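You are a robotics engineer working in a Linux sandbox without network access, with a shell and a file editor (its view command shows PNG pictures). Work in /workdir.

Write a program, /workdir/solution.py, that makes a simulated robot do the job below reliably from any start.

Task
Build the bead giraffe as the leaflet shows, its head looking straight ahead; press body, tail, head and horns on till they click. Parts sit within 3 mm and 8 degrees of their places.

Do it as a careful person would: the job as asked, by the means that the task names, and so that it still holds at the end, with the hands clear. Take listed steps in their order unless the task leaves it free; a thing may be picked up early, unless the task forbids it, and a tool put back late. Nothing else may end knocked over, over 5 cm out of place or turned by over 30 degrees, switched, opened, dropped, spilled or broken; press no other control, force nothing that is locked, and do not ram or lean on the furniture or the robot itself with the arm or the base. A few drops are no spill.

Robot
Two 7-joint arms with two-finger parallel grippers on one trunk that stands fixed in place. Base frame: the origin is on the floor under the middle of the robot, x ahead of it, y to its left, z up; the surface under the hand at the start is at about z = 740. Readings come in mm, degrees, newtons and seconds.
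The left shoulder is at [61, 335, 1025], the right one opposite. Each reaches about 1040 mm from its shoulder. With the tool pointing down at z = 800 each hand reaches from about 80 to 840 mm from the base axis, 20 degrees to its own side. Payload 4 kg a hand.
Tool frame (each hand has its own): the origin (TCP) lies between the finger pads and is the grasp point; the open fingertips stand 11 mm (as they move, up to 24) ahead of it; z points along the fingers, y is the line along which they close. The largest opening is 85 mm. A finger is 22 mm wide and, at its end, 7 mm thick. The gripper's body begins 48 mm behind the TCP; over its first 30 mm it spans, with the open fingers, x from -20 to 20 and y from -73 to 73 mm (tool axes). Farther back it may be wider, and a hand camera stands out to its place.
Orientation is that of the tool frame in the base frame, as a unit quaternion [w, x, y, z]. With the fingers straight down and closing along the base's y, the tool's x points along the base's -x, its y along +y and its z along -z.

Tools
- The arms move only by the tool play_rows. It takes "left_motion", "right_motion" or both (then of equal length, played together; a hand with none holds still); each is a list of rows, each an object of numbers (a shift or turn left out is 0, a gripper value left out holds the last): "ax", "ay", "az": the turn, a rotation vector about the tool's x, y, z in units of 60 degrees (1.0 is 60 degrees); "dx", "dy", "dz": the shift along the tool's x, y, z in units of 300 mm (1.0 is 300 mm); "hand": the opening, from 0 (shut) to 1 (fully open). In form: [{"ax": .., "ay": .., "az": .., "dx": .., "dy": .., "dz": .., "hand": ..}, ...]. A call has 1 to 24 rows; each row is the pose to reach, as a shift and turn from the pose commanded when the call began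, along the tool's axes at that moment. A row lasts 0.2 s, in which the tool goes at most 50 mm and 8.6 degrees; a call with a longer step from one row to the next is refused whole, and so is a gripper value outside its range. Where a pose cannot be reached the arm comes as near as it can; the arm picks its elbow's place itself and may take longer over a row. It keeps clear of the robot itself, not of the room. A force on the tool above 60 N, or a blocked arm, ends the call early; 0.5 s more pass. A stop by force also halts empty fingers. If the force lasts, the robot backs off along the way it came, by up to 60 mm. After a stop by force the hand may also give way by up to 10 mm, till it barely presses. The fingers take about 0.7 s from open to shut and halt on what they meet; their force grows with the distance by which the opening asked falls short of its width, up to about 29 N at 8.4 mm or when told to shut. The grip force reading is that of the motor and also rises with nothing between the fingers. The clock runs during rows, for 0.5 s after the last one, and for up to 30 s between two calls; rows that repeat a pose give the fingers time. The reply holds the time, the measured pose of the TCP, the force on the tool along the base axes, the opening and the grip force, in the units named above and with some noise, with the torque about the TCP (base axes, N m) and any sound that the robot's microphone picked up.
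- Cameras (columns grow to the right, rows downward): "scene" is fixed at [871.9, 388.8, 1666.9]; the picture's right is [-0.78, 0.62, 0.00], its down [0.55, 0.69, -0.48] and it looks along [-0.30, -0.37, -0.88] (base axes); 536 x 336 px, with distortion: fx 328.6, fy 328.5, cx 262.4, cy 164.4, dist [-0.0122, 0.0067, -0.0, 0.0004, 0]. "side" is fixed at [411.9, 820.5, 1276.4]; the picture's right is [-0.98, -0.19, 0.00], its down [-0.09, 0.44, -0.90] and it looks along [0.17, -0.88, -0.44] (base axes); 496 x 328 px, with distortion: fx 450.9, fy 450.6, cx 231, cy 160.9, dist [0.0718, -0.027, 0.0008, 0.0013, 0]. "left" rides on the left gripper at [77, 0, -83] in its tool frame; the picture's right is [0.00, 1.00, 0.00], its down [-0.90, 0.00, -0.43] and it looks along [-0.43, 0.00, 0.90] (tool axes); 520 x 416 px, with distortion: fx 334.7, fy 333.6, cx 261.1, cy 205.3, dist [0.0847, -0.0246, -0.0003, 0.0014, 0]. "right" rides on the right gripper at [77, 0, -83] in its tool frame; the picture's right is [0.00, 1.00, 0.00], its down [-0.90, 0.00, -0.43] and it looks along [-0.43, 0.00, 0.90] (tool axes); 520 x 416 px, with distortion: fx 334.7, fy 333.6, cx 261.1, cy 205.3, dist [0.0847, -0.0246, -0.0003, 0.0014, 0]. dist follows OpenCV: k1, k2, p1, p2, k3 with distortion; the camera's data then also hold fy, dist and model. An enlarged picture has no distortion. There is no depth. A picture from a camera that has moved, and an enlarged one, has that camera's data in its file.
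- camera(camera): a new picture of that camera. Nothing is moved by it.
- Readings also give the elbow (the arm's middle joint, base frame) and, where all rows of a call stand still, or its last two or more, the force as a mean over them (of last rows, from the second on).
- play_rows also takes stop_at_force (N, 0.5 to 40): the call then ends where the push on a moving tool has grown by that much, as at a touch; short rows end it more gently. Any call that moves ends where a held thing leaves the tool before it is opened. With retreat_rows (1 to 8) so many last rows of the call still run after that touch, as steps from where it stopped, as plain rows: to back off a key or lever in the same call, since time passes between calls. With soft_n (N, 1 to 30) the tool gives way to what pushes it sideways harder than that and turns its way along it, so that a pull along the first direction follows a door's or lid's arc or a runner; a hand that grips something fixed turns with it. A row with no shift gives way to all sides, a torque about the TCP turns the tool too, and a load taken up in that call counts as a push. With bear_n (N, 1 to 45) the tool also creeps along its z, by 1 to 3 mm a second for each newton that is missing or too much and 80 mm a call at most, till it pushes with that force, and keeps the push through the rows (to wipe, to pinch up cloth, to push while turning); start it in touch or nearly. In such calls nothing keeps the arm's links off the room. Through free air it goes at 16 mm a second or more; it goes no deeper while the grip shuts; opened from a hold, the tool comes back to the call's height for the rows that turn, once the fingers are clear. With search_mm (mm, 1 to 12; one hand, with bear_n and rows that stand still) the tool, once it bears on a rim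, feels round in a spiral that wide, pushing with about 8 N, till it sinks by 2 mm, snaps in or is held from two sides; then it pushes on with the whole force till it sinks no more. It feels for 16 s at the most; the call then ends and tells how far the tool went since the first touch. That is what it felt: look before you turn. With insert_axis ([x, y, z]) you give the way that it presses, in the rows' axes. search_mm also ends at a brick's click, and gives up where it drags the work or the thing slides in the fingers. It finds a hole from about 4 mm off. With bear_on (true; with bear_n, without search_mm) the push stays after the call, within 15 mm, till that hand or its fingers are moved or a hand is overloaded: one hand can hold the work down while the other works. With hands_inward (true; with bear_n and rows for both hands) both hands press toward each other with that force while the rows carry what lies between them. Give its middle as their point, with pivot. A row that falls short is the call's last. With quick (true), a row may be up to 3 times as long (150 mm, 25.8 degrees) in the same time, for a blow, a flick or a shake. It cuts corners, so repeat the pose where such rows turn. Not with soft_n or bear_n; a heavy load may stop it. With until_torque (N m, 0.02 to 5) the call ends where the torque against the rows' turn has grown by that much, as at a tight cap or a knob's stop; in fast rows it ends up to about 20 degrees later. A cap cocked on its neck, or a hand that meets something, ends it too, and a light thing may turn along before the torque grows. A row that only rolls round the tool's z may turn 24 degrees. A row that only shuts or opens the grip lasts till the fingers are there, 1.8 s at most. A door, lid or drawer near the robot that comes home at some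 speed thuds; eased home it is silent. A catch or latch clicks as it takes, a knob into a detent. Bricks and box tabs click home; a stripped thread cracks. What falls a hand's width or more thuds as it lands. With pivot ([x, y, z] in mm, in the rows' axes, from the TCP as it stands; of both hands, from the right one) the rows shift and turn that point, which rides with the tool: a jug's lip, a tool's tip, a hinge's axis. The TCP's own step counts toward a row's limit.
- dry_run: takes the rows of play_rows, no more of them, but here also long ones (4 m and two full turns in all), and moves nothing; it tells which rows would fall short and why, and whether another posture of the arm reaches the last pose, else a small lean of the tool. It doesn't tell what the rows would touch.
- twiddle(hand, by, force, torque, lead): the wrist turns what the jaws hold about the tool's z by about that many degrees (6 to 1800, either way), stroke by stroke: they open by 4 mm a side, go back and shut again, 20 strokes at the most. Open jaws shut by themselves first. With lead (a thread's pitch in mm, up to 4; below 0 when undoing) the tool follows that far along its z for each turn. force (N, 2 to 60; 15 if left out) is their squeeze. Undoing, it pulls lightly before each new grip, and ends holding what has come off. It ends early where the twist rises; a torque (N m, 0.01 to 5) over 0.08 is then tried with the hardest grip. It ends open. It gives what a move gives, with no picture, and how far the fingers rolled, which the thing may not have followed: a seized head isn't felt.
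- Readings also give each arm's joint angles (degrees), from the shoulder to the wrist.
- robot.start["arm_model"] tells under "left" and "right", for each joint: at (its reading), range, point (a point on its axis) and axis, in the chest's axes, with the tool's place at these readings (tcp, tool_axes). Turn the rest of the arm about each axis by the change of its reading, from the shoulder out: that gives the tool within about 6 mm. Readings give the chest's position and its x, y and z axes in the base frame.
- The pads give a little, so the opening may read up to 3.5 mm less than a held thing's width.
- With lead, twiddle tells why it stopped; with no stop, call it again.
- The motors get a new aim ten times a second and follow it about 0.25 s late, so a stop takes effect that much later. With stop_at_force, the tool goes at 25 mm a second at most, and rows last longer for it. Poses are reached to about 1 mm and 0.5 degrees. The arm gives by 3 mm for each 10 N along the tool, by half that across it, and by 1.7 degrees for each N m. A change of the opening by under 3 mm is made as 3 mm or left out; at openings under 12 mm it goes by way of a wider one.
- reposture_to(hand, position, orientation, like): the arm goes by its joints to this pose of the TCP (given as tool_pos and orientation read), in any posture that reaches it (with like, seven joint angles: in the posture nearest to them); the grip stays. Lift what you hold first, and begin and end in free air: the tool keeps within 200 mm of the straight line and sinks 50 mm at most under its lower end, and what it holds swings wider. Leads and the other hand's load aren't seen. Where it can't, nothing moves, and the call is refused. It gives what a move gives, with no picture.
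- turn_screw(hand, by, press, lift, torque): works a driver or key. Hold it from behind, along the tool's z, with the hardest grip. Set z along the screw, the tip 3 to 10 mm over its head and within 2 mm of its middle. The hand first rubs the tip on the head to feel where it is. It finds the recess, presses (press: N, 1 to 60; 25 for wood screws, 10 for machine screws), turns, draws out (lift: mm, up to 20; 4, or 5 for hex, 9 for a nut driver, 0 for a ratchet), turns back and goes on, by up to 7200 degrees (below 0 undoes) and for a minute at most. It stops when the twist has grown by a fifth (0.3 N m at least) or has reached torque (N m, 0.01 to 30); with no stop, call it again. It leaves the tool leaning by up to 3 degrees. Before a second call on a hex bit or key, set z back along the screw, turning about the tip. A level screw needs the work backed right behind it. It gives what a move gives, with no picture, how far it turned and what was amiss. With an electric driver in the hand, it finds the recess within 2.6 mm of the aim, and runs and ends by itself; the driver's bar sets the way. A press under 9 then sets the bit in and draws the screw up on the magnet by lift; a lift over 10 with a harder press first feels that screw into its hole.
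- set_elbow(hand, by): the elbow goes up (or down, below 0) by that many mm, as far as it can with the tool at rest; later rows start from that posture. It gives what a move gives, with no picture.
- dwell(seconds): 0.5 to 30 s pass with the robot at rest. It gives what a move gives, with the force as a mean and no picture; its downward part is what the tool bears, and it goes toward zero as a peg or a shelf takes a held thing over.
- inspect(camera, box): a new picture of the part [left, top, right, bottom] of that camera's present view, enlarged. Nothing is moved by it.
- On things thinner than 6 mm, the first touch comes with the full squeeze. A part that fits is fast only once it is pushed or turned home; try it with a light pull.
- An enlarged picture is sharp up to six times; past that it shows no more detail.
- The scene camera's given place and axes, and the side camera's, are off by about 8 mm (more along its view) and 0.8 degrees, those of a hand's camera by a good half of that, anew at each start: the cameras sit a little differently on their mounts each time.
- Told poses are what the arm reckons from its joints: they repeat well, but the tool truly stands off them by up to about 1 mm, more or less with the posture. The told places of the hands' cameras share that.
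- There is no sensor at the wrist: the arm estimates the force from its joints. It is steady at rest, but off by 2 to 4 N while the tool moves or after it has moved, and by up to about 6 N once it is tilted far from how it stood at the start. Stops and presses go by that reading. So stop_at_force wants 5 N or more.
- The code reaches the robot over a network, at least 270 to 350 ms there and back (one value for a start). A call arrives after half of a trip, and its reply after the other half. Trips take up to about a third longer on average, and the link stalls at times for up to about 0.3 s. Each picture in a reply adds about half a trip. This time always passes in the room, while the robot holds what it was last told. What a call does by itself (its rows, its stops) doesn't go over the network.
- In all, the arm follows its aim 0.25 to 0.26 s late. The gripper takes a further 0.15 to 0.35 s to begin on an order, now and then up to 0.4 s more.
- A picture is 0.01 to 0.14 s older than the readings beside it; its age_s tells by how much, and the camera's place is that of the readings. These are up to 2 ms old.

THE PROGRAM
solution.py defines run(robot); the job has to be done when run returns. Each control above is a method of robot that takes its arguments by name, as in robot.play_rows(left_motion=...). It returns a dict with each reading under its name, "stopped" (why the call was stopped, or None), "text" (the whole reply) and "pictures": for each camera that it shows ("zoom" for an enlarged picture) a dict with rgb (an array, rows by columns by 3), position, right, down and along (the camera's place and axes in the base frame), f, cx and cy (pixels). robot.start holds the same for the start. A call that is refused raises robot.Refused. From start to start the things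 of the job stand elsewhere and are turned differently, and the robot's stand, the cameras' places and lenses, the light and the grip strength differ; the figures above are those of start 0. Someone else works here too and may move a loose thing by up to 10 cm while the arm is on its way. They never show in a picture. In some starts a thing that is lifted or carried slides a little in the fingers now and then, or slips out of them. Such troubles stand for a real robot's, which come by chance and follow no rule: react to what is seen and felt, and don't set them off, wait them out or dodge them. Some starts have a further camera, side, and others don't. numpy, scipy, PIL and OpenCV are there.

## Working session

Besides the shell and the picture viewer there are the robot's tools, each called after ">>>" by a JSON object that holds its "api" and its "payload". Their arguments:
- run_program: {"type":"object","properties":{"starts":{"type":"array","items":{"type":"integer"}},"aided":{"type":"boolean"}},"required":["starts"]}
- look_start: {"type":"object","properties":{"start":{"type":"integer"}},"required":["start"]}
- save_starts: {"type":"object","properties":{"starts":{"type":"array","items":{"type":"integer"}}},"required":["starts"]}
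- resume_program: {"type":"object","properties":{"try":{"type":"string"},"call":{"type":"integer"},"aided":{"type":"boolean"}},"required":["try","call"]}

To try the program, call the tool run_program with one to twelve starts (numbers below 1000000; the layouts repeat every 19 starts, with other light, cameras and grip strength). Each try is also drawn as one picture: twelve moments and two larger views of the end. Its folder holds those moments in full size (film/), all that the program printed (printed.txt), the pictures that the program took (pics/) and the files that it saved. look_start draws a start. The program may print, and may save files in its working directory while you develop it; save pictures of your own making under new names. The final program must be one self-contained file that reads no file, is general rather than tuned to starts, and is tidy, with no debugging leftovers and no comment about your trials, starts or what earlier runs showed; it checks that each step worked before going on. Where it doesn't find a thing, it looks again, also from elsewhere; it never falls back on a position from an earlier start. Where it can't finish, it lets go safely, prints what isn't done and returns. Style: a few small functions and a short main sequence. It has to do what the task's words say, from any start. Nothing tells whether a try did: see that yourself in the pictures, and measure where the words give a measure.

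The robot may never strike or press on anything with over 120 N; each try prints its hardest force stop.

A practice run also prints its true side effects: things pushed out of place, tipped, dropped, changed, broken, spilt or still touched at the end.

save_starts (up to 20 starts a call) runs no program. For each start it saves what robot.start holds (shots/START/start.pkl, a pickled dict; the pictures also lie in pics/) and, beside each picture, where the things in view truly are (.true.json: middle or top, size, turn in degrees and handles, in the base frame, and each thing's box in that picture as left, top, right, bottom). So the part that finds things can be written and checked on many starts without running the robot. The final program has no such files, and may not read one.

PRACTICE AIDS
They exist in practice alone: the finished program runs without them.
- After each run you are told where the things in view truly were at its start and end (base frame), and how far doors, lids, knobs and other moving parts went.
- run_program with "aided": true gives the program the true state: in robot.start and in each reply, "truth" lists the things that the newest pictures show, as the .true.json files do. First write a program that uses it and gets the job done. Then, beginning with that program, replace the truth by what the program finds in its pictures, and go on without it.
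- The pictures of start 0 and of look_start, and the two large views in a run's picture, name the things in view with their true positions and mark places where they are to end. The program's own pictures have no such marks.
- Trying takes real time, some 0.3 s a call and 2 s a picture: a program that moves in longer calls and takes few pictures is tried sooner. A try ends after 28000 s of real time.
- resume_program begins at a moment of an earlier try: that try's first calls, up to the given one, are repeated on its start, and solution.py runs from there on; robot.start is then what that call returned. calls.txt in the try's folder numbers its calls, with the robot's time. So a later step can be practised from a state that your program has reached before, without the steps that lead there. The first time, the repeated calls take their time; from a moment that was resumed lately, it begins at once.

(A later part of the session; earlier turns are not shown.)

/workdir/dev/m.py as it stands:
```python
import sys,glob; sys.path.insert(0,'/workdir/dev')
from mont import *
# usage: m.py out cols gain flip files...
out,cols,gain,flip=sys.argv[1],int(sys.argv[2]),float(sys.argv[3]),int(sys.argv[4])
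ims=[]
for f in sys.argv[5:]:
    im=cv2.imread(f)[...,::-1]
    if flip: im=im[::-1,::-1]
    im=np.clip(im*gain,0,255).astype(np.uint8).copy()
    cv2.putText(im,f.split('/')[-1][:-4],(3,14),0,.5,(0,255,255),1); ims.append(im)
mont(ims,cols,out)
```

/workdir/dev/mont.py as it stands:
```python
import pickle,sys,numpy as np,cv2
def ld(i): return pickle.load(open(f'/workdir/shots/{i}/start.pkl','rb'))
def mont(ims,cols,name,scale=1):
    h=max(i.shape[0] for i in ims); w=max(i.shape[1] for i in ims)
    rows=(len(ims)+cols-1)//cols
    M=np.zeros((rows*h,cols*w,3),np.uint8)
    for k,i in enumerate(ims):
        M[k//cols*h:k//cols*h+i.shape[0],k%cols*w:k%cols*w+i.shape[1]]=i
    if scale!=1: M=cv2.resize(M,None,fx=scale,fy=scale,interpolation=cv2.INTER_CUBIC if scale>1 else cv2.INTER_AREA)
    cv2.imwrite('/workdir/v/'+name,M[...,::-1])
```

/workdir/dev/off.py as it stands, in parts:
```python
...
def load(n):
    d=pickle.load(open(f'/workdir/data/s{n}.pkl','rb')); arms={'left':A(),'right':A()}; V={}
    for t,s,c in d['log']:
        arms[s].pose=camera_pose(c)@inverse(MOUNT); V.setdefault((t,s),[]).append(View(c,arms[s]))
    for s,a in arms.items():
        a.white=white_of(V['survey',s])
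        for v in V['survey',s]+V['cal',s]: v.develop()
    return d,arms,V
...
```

```bash
cd /workdir; cat dev/h.py dev/m1.py dev/mk.sh dev/lg.sh dev/build.py dev/o12.py dev/all.sh; ls dev; du -sh runs; df -h . | tail -1
```

```text
import pickle, sys, time, os, traceback
np.set_printoptions(precision=1, suppress=True, linewidth=200)
cv2.setNumThreads(1)
LOG = None
def log(*a):
    global LOG
    LOG = LOG or open('log.txt', 'w')
    print(*a, file=LOG, flush=True)
class Proxy:
    def __init__(s, robot, n=0):
        s.robot, s.n, s.start, s.Refused, s.last = robot, n, robot.start, robot.Refused, robot.start
    def __getattr__(s, name):
        def f(**k):
            st = [x.name for x in traceback.extract_stack()[:-1] if x.name not in ('call', 'follow', 'picture', '<listcomp>', '<genexpr>', 'wrapped')]
            st = st[st.index('run') + 1:] if 'run' in st else st
            try: r = getattr(s.robot, name)(**k)
            except s.Refused as e:
                s.n += 1; log(s.n, 'REFUSED', name, '>'.join(st[-3:]), e); raise
            s.n += 1
            if name == 'play_rows':
                side = 'left' if 'left_motion' in k else 'right'
                extra = [l for l in r['text'].split('\n') if l and not l.startswith(('time', 'left_', 'right_', 'chest', 'truth', 'left joints', 'right joints'))]
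                log(s.n, 't%.0f' % r['time'], '>'.join(st[-3:]), side[0], len(k[side + '_motion']), np.array(r[side + '_tool_pos']), 'F', np.array(r[side + '_contact_force']), 'o', r[side + '_opening'], '|'.join(extra)[:260])
                s.last = r
            elif name == 'dry_run':
                if 'fall short' in r['text']: log(s.n, 'dry', '>'.join(st[-3:]), r['text'][:200].replace('\n', ' '))
            else: log(s.n, name, '>'.join(st[-3:]))
            if r.get('truth'): s.truth = r['truth']
            return r
        return f
def pack(t):
    if t is None: return None
    return (t.kind, t.pose, t.score, None if t.shape is SHAPES.get(t.kind) else [(s.points, s.colour, s.lathed, s.normal, s.weight, s.fur) for s in t.shape])
def unpack(d):
    if d is None: return None
    t = Thing(d[0], d[1], d[3] and [Solid(*s) for s in d[3]]); t.score = d[2]; return t
ARM_KEYS = 'offset aim readings mount lens correction white source barred width'.split()
def save(world, tag):
    n = world.arms[0].robot.n
    d = dict(n=n, tag=tag, furniture=list(map(pack, world.furniture)), giraffe=pack(world.giraffe), loose=list(map(pack, world.loose)),
             built=[STEPS.index(s) for s in world.built], misc={k: getattr(world, k) for k in ('fixed', 'clicked', 'calibrated')}, busy=world.arms.index(world.busy), start={k: v for k, v in START.items() if k != 'truth'},
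             arms=[{**{k: getattr(a, k) for k in ARM_KEYS}, 'load': pack(a.load), 'reading': {k: v for k, v in a.reading.items() if k != 'pictures'}} for a in world.arms])
    pickle.dump(d, open(f'cp{n}.pkl', 'wb')); log('CHECKPOINT', n, tag)
def restore(robot, path):
    global START
    d = pickle.load(open(path, 'rb')); START = d['start']
    p = Proxy(robot, d['n']) if robot else Proxy(type('R', (), dict(start=START, Refused=Exception)), d['n'])
    p.start = START; w = World(p)
    w.furniture, w.giraffe, w.loose = list(map(unpack, d['furniture'])), unpack(d['giraffe']), list(map(unpack, d['loose']))
    w.built = [STEPS[i] for i in d['built']]; w.__dict__.update(d.get('misc', dict(calibrated=True))); w.busy = w.arms[d.get('busy', 1)]
    for a, s in zip(w.arms, d['arms']):
        a.__dict__.update(s); a.load = unpack(s['load'])
    return w
def fresh(robot):
    global START
    START = robot.start
    return World(Proxy(robot))
def tilt(t): return angle(t.pose[:3, 2], Z)
def yaw(t): return np.degrees(np.arctan2(t.pose[1, 0], t.pose[0, 0]))
def show(t): return f'{t.kind}{t.centre} y{yaw(t):.1f} t{tilt(t):.1f} s{t.score:.2f}'
def desc(m):
    if not m or not m.arm: return 'NONE'
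    G = m.grip.pose; mid = point(G, [0, 0, fingertip(m.grip.width)])
    return f"{m.arm.side[0]} c{m.cost:.1f} w{m.grip.width:.0f} tip{mid} lean{angle(m.take[:3,2],-Z):.0f}/{angle(m.put[:3,2],-Z):.0f} b{angle(point(G,m.arm.mount[:3,3]),Z):.0f} {show(m.part)}"
def overlay(view, things, others=(), name=''):
    im = np.clip(view.rgb * 1.3 / view.arm.white, 0, 255).astype(np.uint8)
    for t in things:
        E = edges_of(t, view, 1.5, others)
        for p, o, s, w in zip(view.project(E.place)[0], E.offset, E.strength, E.weight):
            if w > 0: cv2.circle(im, (int(round(p[0])), int(round(p[1]))), 1, (0, 0, 255) if s > .3 and abs(o) < .6 else (255, 0, 255), -1)
    os.makedirs('ov', exist_ok=True)
    cv2.imwrite(f'ov/{view.n:04d}{name}.jpg', im[..., ::-1])
_picture = Arm.picture
def picture(self, box):
    v = _picture(self, box); v.n = self.robot.n; return v
Arm.picture = picture
_fit = fit
def fit(thing, views, reaches, *a, **k):
    t = _fit(thing, views, reaches, *a, **k)
    caller = sys._getframe(1).f_code.co_name
    if len(views) == 1 and caller not in ('judged', '<lambda>', '<genexpr>', '<listcomp>', 'find_base'):
        others = k.get('others', a[2] if len(a) > 2 else ())
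        d = inverse(thing.pose) @ t.pose
        log('  fit', caller, show(t), 'moved', (t.centre - thing.centre).round(2), turn_of(t.pose[:3, :3] @ thing.pose[:3, :3].T), 'match %.2f' % match(t, views, others))
        overlay(views[0], [t], others)
    return t
def spy(name, after=None):
    f = globals()[name]
    def wrapped(*a, **k):
        t = time.process_time(); r = f(*a, **k)
        if after: log('  ' + name, 'cpu%.0f' % (time.process_time() - t), after(r, *a))
        return r
    globals()[name] = wrapped
spy('plan_mount', lambda r, *a: desc(r))
spy('plan_shift', lambda r, *a: desc(r))
def report(world):
    log('giraffe', show(world.giraffe), 'missing', dict(world.missing()))
    for t in world.loose: log('   ', show(t))
    for a in world.arms: log(a.side, a.offset, a.correction[:3, 3], turn_of(a.correction[:3, :3]).round(2))
_persist = persist
def persist(world, task, *a):
    if task is build and a[0] in world.built: return None
    if task is prepare and world.built: return None
    if task is build and len(world.built) >= UNTIL: return Trouble('stop')
    r = _persist(world, task, *a)
    if task is not withdraw and world.giraffe: save(world, f'{len(world.built)} {a[0].kind if a else "prepared"}')
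    return r
_take_stock = World.take_stock
def take_stock(self, views):
    _take_stock(self, views); report(self); save(self, 'looked')
World.take_stock = take_stock
_look_closer = World.look_closer
def look_closer(self, place, size=130):
    before = list(self.loose); _look_closer(self, place, size)
    log('CLOSER', place, size, 'out', [show(t) for t in before if t not in self.loose], 'in', [show(t) for t in self.loose if t not in before])
World.look_closer = look_closer
def run(robot):
    t0 = time.time()
    world = restore(robot, RESUME) if RESUME else fresh(robot)
    try:
        faults = [*assemble(world), persist(world, withdraw)]
        print('; '.join(f'Not done: {fault}' for fault in faults if fault) or 'The giraffe is built.')
    except Exception:
        log(traceback.format_exc()); print(traceback.format_exc()[-300:])
    import resource
    log('END real', round(time.time() - t0), 'cpu', round(time.process_time()), 'MB', resource.getrusage(0).ru_maxrss // 1000)
RESUME, UNTIL = None, 19
# usage: mk.sh [rundir call] [until]
cd /workdir
if [ -n "$2" ]; then echo "RESUME, UNTIL = '/workdir/runs/$1/cp$2.pkl', ${3:-19}" > dev/m1.py; else echo "RESUME, UNTIL = None, ${1:-19}" > dev/m1.py; fi
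python3 dev/build.py h.py m1.py
# usage: lg.sh rundir [extra pattern]
grep -E "plan_|stopped|CHECK|NOT|heard|Error|rouble|TROUBLE|CLOSER|END|^touch|^depth|REFUSED${2:+|$2}" /workdir/runs/$1/log.txt | sed 's/the commanded pose now.*//; s/the force on the tool changed.*//' | cut -c1-190
import sys,glob
files=sorted(glob.glob('/workdir/src/*.py'))
s=''.join(open(f).read() for f in files)
open('/workdir/dev/sol.py','w').write(s)
for a in sys.argv[1:]: s+='\n\n'+open('/workdir/dev/'+a).read()
open('/workdir/solution.py','w').write(s)
compile(s,'solution.py','exec'); print(s.count('\n'),'lines')
from off import *
class FakeRobot:
    def __init__(s,start): s.start=start
def real_world(n):
    d=pickle.load(open(f'/workdir/data/s{n}.pkl','rb')); w=World(FakeRobot(d['start']))
    w.furniture,w.giraffe,w.loose=pickle.load(open(f'/workdir/data/w{n}.pkl','rb')); return w
def desc(m):
    if not m or not m.arm: return 'NONE'
    G=m.grip.pose; mid=point(G,[0,0,fingertip(m.grip.width)])
    return f"{m.arm.side[0]} c{m.cost:.1f} w{m.grip.width:.0f} lean{angle(m.take[:3,2],-Z):.0f}/{angle(m.put[:3,2],-Z):.0f} b{angle(point(G,m.arm.mount[:3,3]),Z):.0f}"
if __name__=='__main__':
  for n in map(int,sys.argv[1:]):
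    w=real_world(n); out=[]; t0=time.time(); V=len(sys.argv)==2
    if not firm(w):
        m=plan_shift(w,w.giraffe); out.append('base '+desc(m))
        if m: g=w.giraffe.at(m.put@inverse(m.grip.pose)); out[-1]+=f' by {np.linalg.norm(g.centre-w.giraffe.centre):.0f} {angle(g.pose[:3,0],w.giraffe.pose[:3,0]):.0f}'; w.giraffe=g
    import sol; sol.log=print
    def fake_shift(world,m):
        out.append(f'SHIFT {m.part.kind} {desc(m)}'); world.remove(m.part); world.add(m.part.at(m.put@inverse(m.grip.pose)))
    sol.shift=fake_shift
    for step in steps(w):
        t=time.time()
        try:
            m=next_move(w,step); w.remove(m.part)
            if V or m.cost>3: out.append(f'{step.kind} {desc(m)} t{time.time()-t:.0f}')
        except Trouble as e: out.append('TROUBLE '+str(e))
        w.record(w.built+[step])
    print(n,'t%.0f'%(time.time()-t0),*out,sep='\n' if V else ' | ')
# usage: all.sh script.py
python3 $1 0 1 2 3 4 5 6 7 8 9 > /tmp/a.txt 2>&1 & python3 $1 10 11 12 13 14 15 16 17 18 > /tmp/b.txt 2>&1; wait; cat /tmp/a.txt /tmp/b.txt | tr -s ' ' | tr -d "'" | cut -c1-520
D0.pkl
__pycache__
all.sh
build.py
cal0.py
h.py
hand_view.py
lg.sh
lib0.py
m.py
m1.py
m2.py
m3.py
meas.py
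mk.sh
mont.py
o1.py
o10.py
o11.py
o12.py
o13.py
o14.py
o15.py
o2.py
o3.py
o4.py
o5.py
o6.py
o7.py
o8.py
o9.py
off.py
p0.py
sol.py
t1.py
t2.py
t_common.py
t_survey.py
views0.pkl
1.9G	runs
/dev/vda        252G  4.0G   78G   5% /
```

```bash
cd /workdir; bash dev/lg.sh 023_start11 "dry" | cut -c1-260 | head -70
```

```text
CHECKPOINT 127 looked
  plan_shift cpu1 l c1.4 w44 tip[30.3  0.  37.5] lean17/20 b2 base[488.9  46.9 754.9] y-12.7 t3.5 s0.00
131 dry pick>travel>in_reach left hand would fall short: row 4 (row 4: joint 3, 6 at its end (1 is at the shoulder); short by 7.0 mm and 1.0 degrees; another posture of the arm reaches the l
132 dry pick>travel>in_reach left hand would fall short: row 4 (row 4: joint 3, 6 at its end (1 is at the shoulder); short by 45.0 mm and 10.0 degrees; another posture of the arm reaches the
133 dry pick>travel>in_reach left hand would fall short: row 8, 9 (row 8: joint 6, 7 at its end (1 is at the shoulder); short by 19.0 mm and 12.0 degrees; another posture of the arm reaches 
134 dry pick>travel>in_reach left hand would fall short: row 9, 10 (row 9: joint 3, 6 at its end (1 is at the shoulder); short by 45.0 mm and 30.0 degrees; another posture of the arm reaches
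TROUBLE there is no way to the base
  plan_shift cpu2 l c1.4 w34 tip[-35.7  -0.   37.5] lean17/20 b33 base[488.9  46.9 754.9] y-12.7 t3.5 s0.00
CHECKPOINT 156 0 prepared
  plan_mount cpu0 r c0.1 w21 tip[0.  0.  3.5] lean0/0 b35 hoof[ 471. -105.  748.] y7.4 t0.0 s0.81
160 dry pick>travel>in_reach right hand would fall short: row 4, 5 (row 4: joint 3, 7 at its end (1 is at the shoulder); short by 9.0 mm and 3.0 degrees; another posture of the arm reaches t
161 dry pick>travel>in_reach right hand would fall short: row 4, 5, 6, 7 (row 4: joint 3, 7 at its end (1 is at the shoulder); short by 5.0 mm and 2.0 degrees; another posture of the arm rea
162 dry pick>travel>in_reach right hand would fall short: row 4, 5, 6, 7, 8 (row 4: joint 3, 7 at its end (1 is at the shoulder); short by 5.0 mm and 2.0 degrees; another posture of the arm 
depth hoof (0, 0) 8.1 8.1
CHECKPOINT 189 1 hoof
  plan_mount cpu0 r c0.1 w21 tip[0.  0.  3.5] lean0/0 b35 hoof[616.7 -57.8 754. ] y10.5 t0.0 s0.84
205 t348 mount>engage>feel r 16 [444.9  12.6 859.4] F [ 1.5  1.7 -1.6] o 20.9 stopped in row 11 (right hand): 
depth hoof (0, 0) 1.9 1.9
depth hoof (0, 0) 8.0 8.0
CHECKPOINT 221 2 hoof
  plan_mount cpu0 l c0.1 w21 tip[0.  0.  3.5] lean0/0 b35 hoof[566.4 217.9 754. ] y-6.2 t0.0 s0.83
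depth hoof (0, 0) 8.0 8.0
285 dry visit>travel>in_reach right hand would fall short: row 2 (row 2: joint 7 at its end (1 is at the shoulder); short by 19.0 mm and 15.0 degrees; another posture of the arm reaches the 
CLOSER [792. 153. 746.] 130 out ['body[779.2 130.4 773. ] y-15.8 t90.0 s0.60', 'leg[760.8 165.5 768.5] y-5.9 t0.0 s0.75'] in ['body[779.1 129.8 773. ] y-15.8 t90.0 s0.77', 'leg[760.8 164.9 7
CLOSER [747. 168. 746.] 130 out ['leg[744.9 229.8 768.5] y2.2 t0.0 s0.84', 'body[779.1 129.8 773. ] y-15.8 t90.0 s0.77', 'leg[760.8 164.9 768.5] y-9.3 t0.0 s0.59'] in ['leg[744.8 229.1 768.5
CHECKPOINT 350 looked
TROUBLE the hoof was not seen to sit
CLOSER [786. 156. 746.] 130 out ['body[779.1 130.3 773. ] y-15.8 t90.0 s0.59', 'leg[760.6 165.4 768.5] y-15.6 t0.0 s0.74'] in ['body[779.1 129.9 773. ] y-15.8 t90.0 s0.76', 'leg[760.8 165.  
CLOSER [747. 165. 746.] 130 out ['leg[744.9 229.7 768.5] y-1.9 t0.0 s0.81', 'body[779.1 129.9 773. ] y-15.8 t90.0 s0.76', 'leg[760.8 165.  768.5] y2.5 t0.0 s0.59'] in ['leg[744.8 229.1 768.5
CHECKPOINT 457 looked
TROUBLE the hoof was not seen to sit
CLOSER [783. 156. 746.] 130 out ['body[779.  130.3 773. ] y-15.8 t90.0 s0.60', 'leg[760.5 165.3 768.5] y-7.3 t0.0 s0.72'] in ['body[779.1 130.  773. ] y-15.8 t90.0 s0.76', 'leg[760.9 165.2 7
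CLOSER [747. 168. 746.] 130 out ['leg[744.9 229.7 768.5] y4.0 t0.0 s0.82', 'body[779.1 130.  773. ] y-15.8 t90.0 s0.76', 'leg[760.9 165.2 768.5] y-21.4 t0.0 s0.61'] in ['leg[744.8 229.3 768.
CHECKPOINT 562 looked
TROUBLE the hoof was not seen to sit
CLOSER [780. 159. 746.] 130 out ['body[779.  130.2 773. ] y-15.8 t90.0 s0.59', 'leg[760.4 165.1 768.5] y-34.7 t0.0 s0.74'] in ['body[779.3 129.8 773. ] y-15.7 t90.0 s0.76', 'leg[760.2 164.9 
CLOSER [744. 165. 746.] 130 out ['leg[744.9 229.7 768.5] y-6.4 t0.0 s0.85', 'body[779.3 129.8 773. ] y-15.7 t90.0 s0.76', 'leg[760.2 164.9 768.5] y6.1 t0.0 s0.58'] in ['leg[744.8 229.2 768.5
CHECKPOINT 667 looked
TROUBLE the hoof was not seen to sit
CLOSER [786. 156. 746.] 130 out ['body[779.1 130.4 773. ] y-15.8 t90.0 s0.60', 'leg[760.7 165.5 768.5] y-6.9 t0.0 s0.74'] in ['body[779.1 130.  773. ] y-15.8 t90.0 s0.75', 'leg[760.5 165.1 7
CLOSER [747. 165. 746.] 130 out ['leg[744.8 229.9 768.5] y-6.8 t0.0 s0.82', 'body[779.1 130.  773. ] y-15.8 t90.0 s0.75', 'leg[760.5 165.1 768.5] y-7.2 t0.0 s0.59'] in ['leg[744.8 229.3 768.
CHECKPOINT 772 looked
TROUBLE the hoof was not seen to sit
CLOSER [780. 159. 746.] 130 out ['body[779.1 130.3 773. ] y-15.8 t90.0 s0.59', 'leg[760.6 165.2 768.5] y-12.2 t0.0 s0.75'] in ['body[779.1 129.9 773. ] y-15.8 t90.0 s0.76', 'leg[760.6 165.1 
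CLOSER [747. 165. 746.] 130 out ['leg[745.1 229.6 768.5] y1.1 t0.0 s0.82', 'body[779.1 129.9 773. ] y-15.8 t90.0 s0.76', 'leg[760.6 165.1 768.5] y0.1 t0.0 s0.59'] in ['leg[745.  229.3 768.5]
CHECKPOINT 878 looked
TROUBLE the hoof was not seen to sit
CHECKPOINT 878 3 hoof
  plan_shift cpu6 r c2.2 w21 tip[-2.4  0.   9.6] lean30/60 b22 hoof[493.2 197.9 750.3] y-81.1 t90.0 s0.70
  plan_mount cpu0 l c0.1 w21 tip[0.  0.  3.5] lean0/0 b35 hoof[480.4 200.4 748. ] y165.0 t0.0 s0.70
depth hoof (0, 0) 8.0 8.0
975 dry visit>travel>in_reach right hand would fall short: row 2 (row 2: joint 1 at its end (1 is at the shoulder); short by 31.0 mm and 0.0 degrees; another posture of the arm reaches the l
976 dry visit>travel>in_reach right hand would fall short: row 3, 4 (row 3: joint 1 at its end (1 is at the shoulder); short by 57.0 mm and 0.0 degrees; another posture of the arm reaches th
977 dry visit>travel>in_reach right hand would fall short: row 3, 4 (row 3: joint 1, 6 at its end (1 is at the shoulder); short by 62.0 mm and 0.0 degrees; another posture of the arm reaches
CLOSER [780. 159. 746.] 130 out ['body[779.  130.5 773. ] y-15.8 t90.0 s0.62', 'leg[760.6 165.3 768.5] y-7.1 t0.0 s0.72'] in ['body[779.  129.9 773. ] y-15.8 t90.0 s0.76', 'leg[759.7 164.9 7
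CLOSER [744. 165. 746.] 130 out ['leg[744.8 229.8 768.5] y-5.4 t0.0 s0.86', 'body[779.  129.9 773. ] y-15.8 t90.0 s0.76', 'leg[759.7 164.9 768.5] y10.1 t0.0 s0.59'] in ['leg[744.8 229.3 768.
CHECKPOINT 1030 looked
TROUBLE the hoof was not seen to sit
1085 dry visit>travel>in_reach right hand would fall short: row 2 (row 2: joint 1 at its end (1 is at the shoulder); short by 32.0 mm and 0.0 degrees; another posture of the arm reaches the 
1086 dry visit>travel>in_reach right hand would fall short: row 3, 4 (row 3: joint 1 at its end (1 is at the shoulder); short by 58.0 mm and 0.0 degrees; another posture of the arm reaches t
1087 dry visit>travel>in_reach right hand would fall short: row 3, 4 (row 3: joint 1, 6 at its end (1 is at the shoulder); short by 63.0 mm and 0.0 degrees; another posture of the arm reache
CLOSER [780. 159. 746.] 130 out ['body[778.9 130.5 773. ] y-15.8 t90.0 s0.64', 'leg[760.5 165.2 768.5] y-11.5 t0.0 s0.73'] in ['body[779.  129.9 773. ] y-15.8 t90.0 s0.76', 'leg[760.7 165.1 
CLOSER [747. 168. 746.] 130 out ['leg[744.9 229.7 768.5] y5.1 t0.0 s0.83', 'body[779.  129.9 773. ] y-15.8 t90.0 s0.76', 'leg[760.7 165.1 768.5] y-20.4 t0.0 s0.60'] in ['leg[744.9 229.2 768.
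CHECKPOINT 1139 looked
TROUBLE the hoof was not seen to sit
1193 dry visit>travel>in_reach right hand would fall short: row 2 (row 2: joint 1 at its end (1 is at the shoulder); short by 31.0 mm and 0.0 degrees; another posture of the arm reaches the 
1194 dry visit>travel>in_reach right hand would fall short: row 3, 4 (row 3: joint 1 at its end (1 is at the shoulder); short by 57.0 mm and 0.0 degrees; another posture of the arm reaches t
1195 dry visit>travel>in_reach right hand would fall short: row 3, 4 (row 3: joint 1, 6 at its end (1 is at the shoulder); short by 62.0 mm and 0.0 degrees; another posture of the arm reache
CLOSER [780. 159. 746.] 130 out ['body[779.1 130.7 773. ] y-15.7 t90.0 s0.64', 'leg[760.9 165.5 768.5] y-25.6 t0.0 s0.76'] in ['body[779.1 129.9 773. ] y-15.8 t90.0 s0.76', 'leg[760.3 165.1 
CLOSER [747. 165. 746.] 130 out ['leg[744.9 229.8 768.5] y-0.8 t0.0 s0.86', 'body[779.1 129.9 773. ] y-15.8 t90.0 s0.76', 'leg[760.3 165.1 768.5] y2.1 t0.0 s0.58'] in ['leg[744.9 229.3 768.5
```

```bash
cd /workdir; ls runs/023_start11 | head -30; bash dev/lg.sh 023_start1 "fit pick" | cut -c1-220 | head -40
```

```text
calls.txt
cp1030.pkl
cp1139.pkl
cp1247.pkl
cp127.pkl
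cp1356.pkl
cp1464.pkl
cp156.pkl
cp1573.pkl
cp1595.pkl
cp1616.pkl
cp1657.pkl
cp1754.pkl
cp1880.pkl
cp189.pkl
cp221.pkl
cp350.pkl
cp457.pkl
cp562.pkl
cp667.pkl
cp772.pkl
cp878.pkl
film
film.png
log.txt
ov
pics
printed.txt
solution.py
CHECKPOINT 135 looked
  plan_shift cpu1 r c0.9 w34 tip[-33.    0.   40.5] lean4/0 b37 base[ 436.4 -129.1  754.2] y-85.7 t4.5 s0.00
  fit pick base[ 430.6 -128.   754.2] y-82.7 t4.5 s0.00 moved [-5.8  1.   0. ] [-0.  0.  3.] match 0.06
TROUBLE the base is not where it was
CLOSER [ 436.4 -129.1  754.2] 260 out ['hoof[504.6  -2.6 754. ] y9.3 t0.0 s0.78'] in ['hoof[504.3  -2.8 754. ] y12.5 t0.0 s0.84']
  plan_shift cpu1 r c0.9 w44 tip[33.   0.  40.5] lean4/0 b16 base[ 436.4 -129.1  754.2] y-85.7 t4.5 s0.00
  fit pick base[ 439.2 -136.1  754.2] y-76.5 t4.5 s0.00 moved [ 2.8 -7.1  0. ] [0.  0.  9.2] match 0.02
TROUBLE the base is not where it was
CLOSER [ 436.4 -129.1  754.2] 260 out ['hoof[504.3  -2.8 754. ] y12.5 t0.0 s0.84'] in ['hoof[504.5  -2.7 754. ] y12.0 t0.0 s0.85']
  plan_shift cpu1 l c0.9 w34 tip[-33.    0.   40.5] lean4/0 b17 base[ 436.4 -129.1  754.2] y-85.7 t4.5 s0.00
  fit pick base[ 436.1 -131.9  754.2] y-82.1 t4.5 s0.00 moved [-0.3 -2.8 -0. ] [-0.   0.   3.5] match 0.06
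TROUBLE the base is not where it was
CLOSER [ 436.4 -129.1  754.2] 260 out ['hoof[504.5  -2.7 754. ] y12.0 t0.0 s0.85'] in ['hoof[504.4  -2.7 754. ] y11.9 t0.0 s0.84']
  plan_shift cpu1 l c0.9 w44 tip[33.   0.  40.5] lean4/0 b37 base[ 436.4 -129.1  754.2] y-85.7 t4.5 s0.00
  fit pick base[ 435.4 -130.6  754.2] y-81.3 t4.5 s0.00 moved [-1.  -1.6 -0. ] [0.  0.  4.4] match 0.06
TROUBLE the base is not where it was
CLOSER [ 436.4 -129.1  754.2] 260 out ['hoof[504.4  -2.7 754. ] y11.9 t0.0 s0.84'] in ['hoof[504.5  -2.8 754. ] y9.9 t0.0 s0.84']
  plan_shift cpu1 r c0.9 w34 tip[-33.8  -0.   40.6] lean11/10 b24 base[ 436.4 -129.1  754.2] y-85.7 t4.5 s0.00
  fit pick base[ 434.  -128.   754.2] y-84.7 t4.5 s0.00 moved [-2.4  1.1  0. ] [0. 0. 1.] match 0.06
TROUBLE the base is not where it was
CLOSER [ 436.4 -129.1  754.2] 260 out ['hoof[504.5  -2.8 754. ] y9.9 t0.0 s0.84'] in ['hoof[504.5  -2.9 754. ] y9.1 t0.0 s0.83']
  plan_shift cpu1 r c1.0 w44 tip[32.2 -0.  40.6] lean11/10 b44 base[ 436.4 -129.1  754.2] y-85.7 t4.5 s0.00
  fit pick base[ 437.6 -129.3  754.2] y-77.9 t4.5 s0.00 moved [ 1.2 -0.2 -0. ] [-0.   0.   7.8] match 0.06
TROUBLE the base is not where it was
CHECKPOINT 231 0 prepared
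END real 342 cpu 53 MB 248
```

```bash
cd /workdir; ls runs/023_start1/ov; python3 dev/m.py a.png 3 1 0 $(ls runs/023_start1/ov/*.jpg | head -6); grep -n "fit pick" runs/023_start11/log.txt | head -3 | cut -c1-200
```

```text
0139.jpg
0156.jpg
0175.jpg
0196.jpg
0214.jpg
0231.jpg
129:  fit pick base[489.7  47.  754.9] y-12.5 t3.5 s0.00 moved [ 0.8  0.1 -0. ] [-0.   0.   0.1] match 0.88
155:  fit pick hoof[ 471.5 -104.8  748. ] y22.0 t0.0 s0.81 moved [ 0.6  0.2 -0. ] [-0.   0.   0.7] match 0.74
188:  fit pick hoof[617.1 -58.4 754. ] y-43.6 t0.0 s0.84 moved [ 0.4 -0.6 -0. ] [ 0.   0.  -0.3] match 0.73
```

View /workdir/v/a.png

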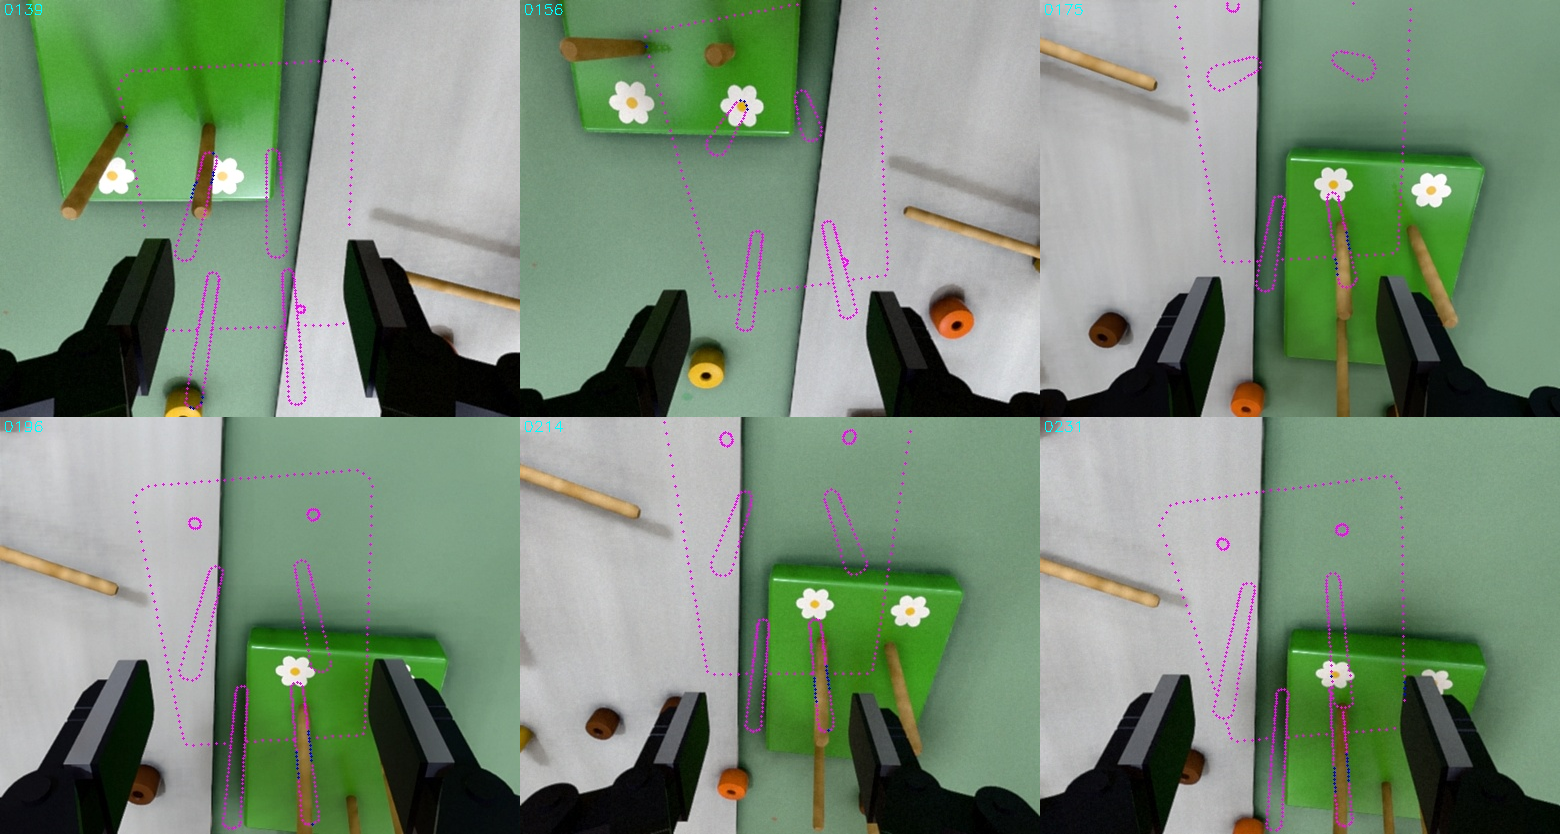

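```bash
cd /workdir; bash dev/lg.sh 023_start11 "dry" | grep -v CLOSER | awk '/CHECKPOINT 1573/{f=1} f' | cut -c1-250 | awk '/dry/{c++; if(c%4!=1) next} {print}' | head -60
```

```text
CHECKPOINT 1573 looked
TROUBLE the hoof was not seen to sit
CHECKPOINT 1573 4 hoof
  plan_mount cpu0 l c0.0 w18 tip[ 0.  0. 22.] lean0/0 b31 leg[663.2 178.1 768.5] y-170.9 t0.0 s0.79
depth leg (0, 0) 7.1 7.1
CHECKPOINT 1595 5 leg
  plan_mount cpu0 l c0.0 w18 tip[ 1.4  0.  22.1] lean10/10 b39 leg[713.6  78.8 768.5] y2.4 t0.0 s0.79
depth leg (0, 0) 7.4 7.4
CHECKPOINT 1616 6 leg
  plan_mount cpu8 l c3.2 w18 tip[-4.1  0.  23.7] lean20/20 b49 leg[760.1 165.3 768.5] y-13.2 t0.0 s0.62
TROUBLE there is no way to bring the leg to its place
  plan_mount cpu21 NONE
  plan_mount cpu0 l c0.0 w18 tip[ 1.4  0.  22.1] lean10/10 b39 leg[744.9 229.4 768.5] y73.2 t0.0 s0.77
depth leg (0, 0) 7.6 7.6
CHECKPOINT 1657 7 leg
  plan_mount cpu20 l c6.4 w18 tip[ 0.6  0.  23.4] lean60/60 b21 leg[761.2 165.1 768.5] y-95.2 t0.0 s0.62
  plan_shift cpu20 l c5.4 w18 tip[ 0.6  0.  23.4] lean60/60 b21 leg[761.2 165.1 768.5] y-95.2 t0.0 s0.62
  plan_shift cpu1 r c2.1 w6 tip[33.  -5.1 45.9] lean50/40 b58 body[779.1 129.8 773. ] y-15.9 t90.0 s0.76
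TROUBLE the fingers met something near the body
  plan_mount cpu21 NONE
  plan_shift cpu42 NONE
  plan_shift cpu1 r c2.5 w6 tip[ 33.   -5.1 103.9] lean50/40 b43 body[779.5 130.  773. ] y-15.8 t90.0 s0.70
1693 dry set_down>travel>in_reach right hand would fall short: row 4, 5, 6, 7, 8 (row 4: joint 1 at its end (1 is at the shoulder); short by 23.0 mm and 11.0 degrees; another posture of the 
1697 dry set_down>travel>in_reach right hand would fall short: row 6, 7, 8, 9, 10, 11 (row 6: joint 1 at its end (1 is at the shoulder); short by 27.0 mm and 21.0 degrees; another posture of
TROUBLE there is no way to set the body down
  plan_mount cpu22 NONE
  plan_shift cpu44 NONE
  plan_shift cpu1 r c2.5 w6 tip[ 33.   -6.1 104.9] lean40/50 b10 body[779.4 130.9 773. ] y-15.9 t90.0 s0.70
1715 t2786 shift>pick>glide r 7 [782.2  26.2 810.6] F [ 2.7 -1.2  0. ] o 0.0 stopped in row 7 (right hand): the held thing left the tool; the commanded pose is now the measured one
TROUBLE the body slipped
  plan_mount cpu5 l c2.1 w18 tip[-4.1  0.  23.7] lean20/20 b49 leg[761.2 165.  768.5] y-96.2 t0.0 s0.74
depth leg (0, 0) 8.3 8.3
CHECKPOINT 1754 8 leg
  plan_shift cpu1 r c1.9 w6 tip[33.  -5.1 45.9] lean50/40 b58 body[776.7 124.7 773. ] y-18.0 t90.0 s0.69
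1767 dry set_down>travel>in_reach right hand would fall short: row 1, 2, 3, 4, 5, 6, 7, 8, 9, 10 (row 1: joint 1 at its end (1 is at the shoulder); short by 7.0 mm and 0.0 degrees; another p
TROUBLE there is no way to set the body down
  plan_shift cpu1 r c1.9 w6 tip[33.  -5.1 45.9] lean50/40 b58 body[777.1 125.3 773. ] y-17.8 t90.0 s0.69
1787 dry set_down>travel>in_reach right hand would fall short: row 3, 4, 5, 6, 7, 8 (row 3: joint 1 at its end (1 is at the shoulder); short by 47.0 mm and 23.0 degrees; another posture of t
1791 dry set_down>travel>in_reach right hand would fall short: row 3, 4, 5, 6, 7, 8, 9, 10, 11, 12 (row 3: joint 1 at its end (1 is at the shoulder); short by 38.0 mm and 0.0 degrees; anothe
TROUBLE there is no way to set the body down
  plan_shift cpu1 r c1.9 w6 tip[33.  -5.1 45.9] lean50/40 b58 body[776.3 125.1 773. ] y-17.4 t90.0 s0.69
1811 dry set_down>travel>in_reach right hand would fall short: row 1, 2, 3, 4, 5, 6, 7, 8, 9 (row 1: joint 1 at its end (1 is at the shoulder); short by 38.0 mm and 0.0 degrees; another post
TROUBLE there is no way to set the body down
1819 t2964 empty_hands>set_down>feel r 14 [793.9  71.1 783.2] F [ 0.8 -0.6  1.6] o 6.1 stopped in row 14 (right hand): 
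  plan_shift cpu1 r c2.0 w6 tip[33.  -5.1 45.9] lean50/40 b58 body[776.5 125.2 773. ] y-17.5 t90.0 s0.69
1831 dry set_down>travel>in_reach right hand would fall short: row 3, 4, 5, 6, 7, 8 (row 3: joint 1 at its end (1 is at the shoulder); short by 50.0 mm and 23.0 degrees; another posture of t
1835 dry set_down>travel>in_reach right hand would fall short: row 3, 4, 5, 6, 7, 8, 9, 10, 11, 12 (row 3: joint 1 at its end (1 is at the shoulder); short by 48.0 mm and 0.0 degrees; anothe
TROUBLE there is no way to set the body down
  plan_shift cpu1 r c2.0 w6 tip[33.  -5.1 45.9] lean50/40 b58 body[776.2 125.  773. ] y-17.1 t90.0 s0.69
1855 dry set_down>travel>in_reach right hand would fall short: row 1, 2, 3, 4, 5, 6, 7, 8, 9, 10 (row 1: joint 1 at its end (1 is at the shoulder); short by 37.0 mm and 0.0 degrees; another 
TROUBLE there is no way to set the body down
1863 t3025 empty_hands>set_down>feel r 15 [793.3  71.2 783.3] F [ 3.1 -0.2  2.2] o 6.1 stopped in row 15 (right hand): 
  plan_shift cpu1 r c2.0 w6 tip[33.  -5.1 45.9] lean50/40 b58 body[775.7 125.6 773. ] y-17.2 t90.0 s0.69
1875 dry set_down>travel>in_reach right hand would fall short: row 5, 6, 7 (row 5: joint 1 at its end (1 is at the shoulder); short by 39.0 mm and 24.0 degrees; another posture of the arm re
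1879 dry set_down>travel>in_reach right hand would fall short: row 3, 4, 5, 6, 7, 8, 9, 10, 11, 12 (row 3: joint 1 at its end (1 is at the shoulder); short by 73.0 mm and 0.0 degrees; anothe
TROUBLE there is no way to set the body down
CHECKPOINT 1880 8 body
END real 2568 cpu 480 MB 250
```

```bash
cd /workdir; grep -h "dry" runs/023_start*/log.txt | sed 's/.*(row [0-9]*: //; s/(1 is.*//; s/; short.*//' | sort | uniq -c | sort -rn | head -20; grep -h "dry" runs/023_start*/log.txt | awk '{print $3}' | sort | uniq -c; python3 - <<'E'
import pickle
d=pickle.load(open('/workdir/data/s0.pkl','rb'))
import pprint
pprint.pprint(d['start']['arm_model'])
E
```

```text
     60 joint 1 at its end 
      9 joint 1, 6 at its end 
      7 joint 3, 7 at its end 
      6 joint 6, 7 at its end 
      3 joint 3, 6 at its end 
      2 joint 7 at its end 
      7 pick>travel>in_reach
     42 set_down>travel>in_reach
     38 visit>travel>in_reach
{'left': {'at': [8.67, 19.57, -29.07, 77.29, 9.4, 85.54, 142.95],
          'axis': [[0.0, 0.0, -1.0],
                   [0.1507, 0.9886, 0.0],
                   [0.3312, -0.0505, 0.9422],
                   [0.5843, 0.795, -0.1628],
                   [0.7956, -0.6008, -0.0783],
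                   [0.6026, 0.798, 0.0],
                   [-0.0005, 0.0004, -1.0]],
          'point': [[60.0, 330.0, -128.4],
                    [60.8, 335.3, 0.0],
                    [131.5, 331.0, 198.2],
                    [197.4, 315.3, 397.5],
                    [359.5, 185.0, 382.2],
                    [443.7, 121.2, 373.9],
                    [443.5, 121.2, 206.5]],
          'range': [[-175.0, 175.0],
                    [-126.0, 126.0],
                    [-175.0, 175.0],
                    [2.0, 145.0],
                    [-175.0, 175.0],
                    [-117.0, 117.0],
                    [-175.0, 175.0]],
          'slides': [False, False, False, False, False, False, False],
          'tcp': [443.4, 121.2, 64.4],
          'tool_axes': [[-1.0, 0.0001, 0.0005],
                        [0.0001, 1.0, 0.0004],
                        [-0.0005, 0.0004, -1.0]]},
 'right': {'at': [-18.67, 31.97, -55.81, 84.29, 26.59, 77.85, 141.35],
           'axis': [[0.0, 0.0, 1.0],
                    [0.3202, 0.9474, 0.0],
                    [-0.5015, 0.1695, -0.8484],
                    [-0.4849, 0.7571, 0.4379],
                    [-0.7628, -0.611, 0.2117],
                    [-0.6251, 0.7806, 0.0005],
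                    [0.0012, 0.0004, 1.0]],
           'point': [[60.0, -330.0, -128.4],
                     [58.3, -335.1, 0.0],
                     [161.8, -376.8, 178.5],
                     [264.2, -407.6, 359.8],
                     [420.1, -275.5, 318.4],
                     [500.8, -210.6, 296.0],
                     [500.5, -210.5, 128.5]],
           'range': [[-175.0, 175.0],
                     [-126.0, 126.0],
                     [-175.0, 175.0],
                     [2.0, 145.0],
                     [-175.0, 175.0],
                     [-117.0, 117.0],
                     [-175.0, 175.0]],
           'slides': [False, False, False, False, False, False, False],
           'tcp': [500.3, -210.6, -13.5],
           'tool_axes': [[-1.0, -0.0007, 0.0012],
                         [-0.0007, 1.0, -0.0004],
                         [-0.0012, -0.0004, -1.0]]}}
```

```bash
cd /workdir; python3 - <<'E'
import pickle,glob,re
import numpy as np
np.set_printoptions(precision=0,suppress=True,linewidth=200)
for s in (11,2):
  fs=sorted(glob.glob(f'runs/023_start{s}/cp*.pkl'),key=lambda f:int(re.findall(r'cp(\d+)',f)[0]))
  for f in fs:
    d=pickle.load(open(f,'rb'))
    print(s,d['n'],d['tag'].ljust(10),*[f"{np.array(a['reading'][k+'_tool_pos'])} {np.array(a['reading'][k+'_joint angles'])}" for a,k in zip(d['arms'],('left','right'))])
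E
```

```text
11 127 looked     [ 330.  470. 1060.] [-151.   -2. -119.  103.   -2.   76.  133.] [458.  23. 974.] [-119.  -20. -150.  106.  -26.   30.  145.]
11 156 0 prepared [ 327.  119. 1004.] [ -76.   17. -125.  130.   31.   35.    1.] [ 330. -470. 1059.] [-148.   -3. -114.  103.   -3.   76.  134.]
11 189 1 hoof     [ 330.  470. 1060.] [ -84.   50. -118.  103.   44.  102.   66.] [439.  -5. 891.] [-138.  -23. -171.  120.  -41.   12.  163.]
11 221 2 hoof     [ 330.  470. 1060.] [ -84.   50. -118.  103.   44.  102.   66.] [427. -41. 892.] [-139.  -20. -169.  125.  -49.   11.  175.]
11 350 looked     [649. 169. 874.] [ -12.   51.  -52.   83.   52.   54. -122.] [ 330. -469. 1059.] [-82.   2. -55. 103.   1.  76. 127.]
11 457 looked     [649. 166. 874.] [ -12.   51.  -53.   83.   52.   55. -122.] [ 330. -470. 1060.] [-65.   1. -38. 103.   1.  76. 127.]
11 562 looked     [649. 168. 874.] [ -11.   51.  -52.   83.   52.   54. -122.] [ 330. -469. 1060.] [-69.   1. -42. 103.   0.  76. 127.]
11 667 looked     [646. 166. 875.] [ -11.   50.  -51.   83.   50.   54. -122.] [ 329. -470. 1060.] [-68.   1. -41. 103.   1.  76. 127.]
11 772 looked     [649. 166. 875.] [ -11.   51.  -52.   82.   52.   55. -122.] [ 330. -470. 1060.] [-70.   1. -43. 103.   1.  76. 127.]
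11 878 3 hoof     [649. 166. 874.] [ -10.   50.  -50.   83.   50.   54. -121.] [ 329. -469. 1060.] [-66.   1. -38. 103.   0.  76. 127.]
11 1030 looked     [646. 166. 875.] [  -9.   48.  -47.   83.   47.   51. -119.] [ 330. -470. 1059.] [ 83. -38.  67. 106.  35.  91.  80.]
11 1139 looked     [648. 169. 874.] [ -12.   51.  -52.   83.   52.   54. -122.] [ 329. -470. 1059.] [ 84. -40.  66. 106.  36.  93.  77.]
11 1247 looked     [649. 166. 874.] [ -11.   51.  -52.   83.   52.   54. -122.] [ 330. -469. 1060.] [ 85. -41.  65. 106.  37.  94.  76.]
11 1356 looked     [649. 165. 875.] [ -10.   50.  -50.   83.   50.   54. -121.] [ 329. -470. 1060.] [ 84. -41.  65. 106.  36.  93.  76.]
11 1464 looked     [645. 166. 875.] [  -9.   49.  -47.   84.   48.   52. -120.] [ 330. -470. 1060.] [ 86. -42.  64. 106.  37.  94.  75.]
11 1573 4 hoof     [649. 166. 874.] [ -10.   50.  -50.   82.   50.   54. -121.] [ 330. -470. 1060.] [ 85. -41.  65. 106.  37.  94.  76.]
11 1595 5 leg      [455.  50. 904.] [ -3.  66. -91.  88.  65.  92. 108.] [ 330. -470. 1060.] [ 85. -41.  65. 106.  37.  94.  76.]
11 1616 6 leg      [442.  15. 906.] [  0.  63. -89.  96.  71.  86.  98.] [ 330. -470. 1060.] [ 85. -41.  65. 106.  37.  94.  76.]
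11 1657 7 leg      [390.  66. 904.] [   7.   26.  -35.  108.   11.   44. -137.] [ 330. -470. 1060.] [ 85. -41.  65. 106.  37.  94.  76.]
11 1754 8 leg      [375.  27. 906.] [ 15.  60. -84.  98.  68.  98.  25.] [ 330. -470. 1061.] [ 95. -53.  57. 105.  43. 105.  62.]
11 1880 8 body     [ 330.  470. 1060.] [ -84.   49. -117.  103.   43.  102.   66.] [794.  71. 808.] [175. -92.  92.  44.  55.  48.  49.]
2 141 0 prepared [731. 102. 875.] [   7.   56.  -30.   57.   31.   59. -105.] [ 330. -470. 1059.] [-100.   23.  -98.  103.   23.   81.   99.]
2 168 1 hoof     [ 330.  470. 1060.] [ -87.   45. -114.  103.   41.   97.   71.] [ 574. -116.  901.] [-15.  41. -57. 107.  70.  36.  79.]
2 194 2 hoof     [546. -27. 898.] [ -5.  62. -82.  98.  87.  62.  64.] [ 329. -469. 1059.] [-100.   25.  -99.  103.   25.   82.   96.]
2 221 3 hoof     [ 331.  470. 1061.] [ -84.   49. -117.  102.   43.  101.   67.] [573. -55. 901.] [  1.  36. -40. 103.  53.  27.  87.]
2 247 4 hoof     [547.  35. 899.] [-13.  64. -88. 105.  90.  67.  64.] [ 329. -470. 1061.] [-88.   2. -62. 103.   2.  76. 126.]
2 270 5 leg      [605. -74. 911.] [  16.   64.  -60.   45.   46.   82. -144.] [ 329. -470. 1061.] [-88.   2. -62. 103.   2.  76. 126.]
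2 294 6 leg      [567. -76. 910.] [  23.   63.  -57.   44.   49.   90. -149.] [ 329. -470. 1061.] [-88.   2. -62. 103.   2.  76. 126.]
2 317 7 leg      [601.  -7. 911.] [   8.   64.  -65.   50.   45.   86. -112.] [ 329. -470. 1061.] [-88.   2. -62. 103.   2.  76. 126.]
2 357 8 leg      [572. -10. 911.] [  14.   59.  -57.   56.   46.   85. -147.] [ 329. -470. 1061.] [-88.   2. -62. 103.   2.  76. 126.]
2 412 9 body     [588. -35. 917.] [ 16.  66. -70.  46.  60.  94.  76.] [ 329. -470. 1061.] [-88.   2. -62. 103.   2.  76. 126.]
2 468 10 tail    [ 329.  469. 1058.] [ -87.   46. -115.  103.   42.   98.   70.] [585.  -2. 945.] [  32.   47.   -1.   53.    1.   80. -108.]
2 492 11 orange  [ 329.  469. 1058.] [ -87.   46. -115.  103.   42.   98.   70.] [ 586.  -75. 1025.] [ 12.  44. -36.  51.  24.  91.  52.]
2 518 12 yellow  [ 329.  469. 1058.] [ -87.   46. -115.  103.   42.   98.   70.] [ 558. -115. 1014.] [-19.  27. -60.  99.  40.  43. 104.]
2 540 13 orange  [ 329.  469. 1058.] [ -87.   46. -115.  103.   42.   98.   70.] [ 586.  -75. 1025.] [ 12.  45. -38.  51.  27.  92.  51.]
2 582 14 yellow  [ 329.  469. 1058.] [ -87.   46. -115.  103.   42.   98.   70.] [ 558. -115. 1046.] [-20.  25. -60.  95.  34.  47. 109.]
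2 620 15 orange  [ 329.  469. 1058.] [ -87.   46. -115.  103.   42.   98.   70.] [ 586.  -77. 1025.] [ 28.  40.   6.  53.  -5.  88. -97.]
2 680 16 yellow  [ 330.  469. 1062.] [ -72.   63. -130.  103.   50.  118.   48.] [ 586.  -76. 1024.] [ 31.  40.  14.  53. -10.  88. -94.]
2 709 17 head    [ 330.  469. 1062.] [ -72.   63. -130.  103.   50.  118.   48.] [ 586.  -85. 1027.] [  30.   39.   12.   54.   -8.   88. -110.]
2 750 18 horn    [ 330.  469. 1062.] [ -72.   63. -130.  103.   50.  118.   48.] [ 568. -113. 1130.] [ -6.  17. -38.  82.  14.  58. 126.]
2 825 19 horn    [ 330.  469. 1062.] [ -72.   63. -130.  103.   50.  118.   48.] [ 547. -113. 1130.] [ -26.   43. -101.   84.   61.   80.   92.]
```

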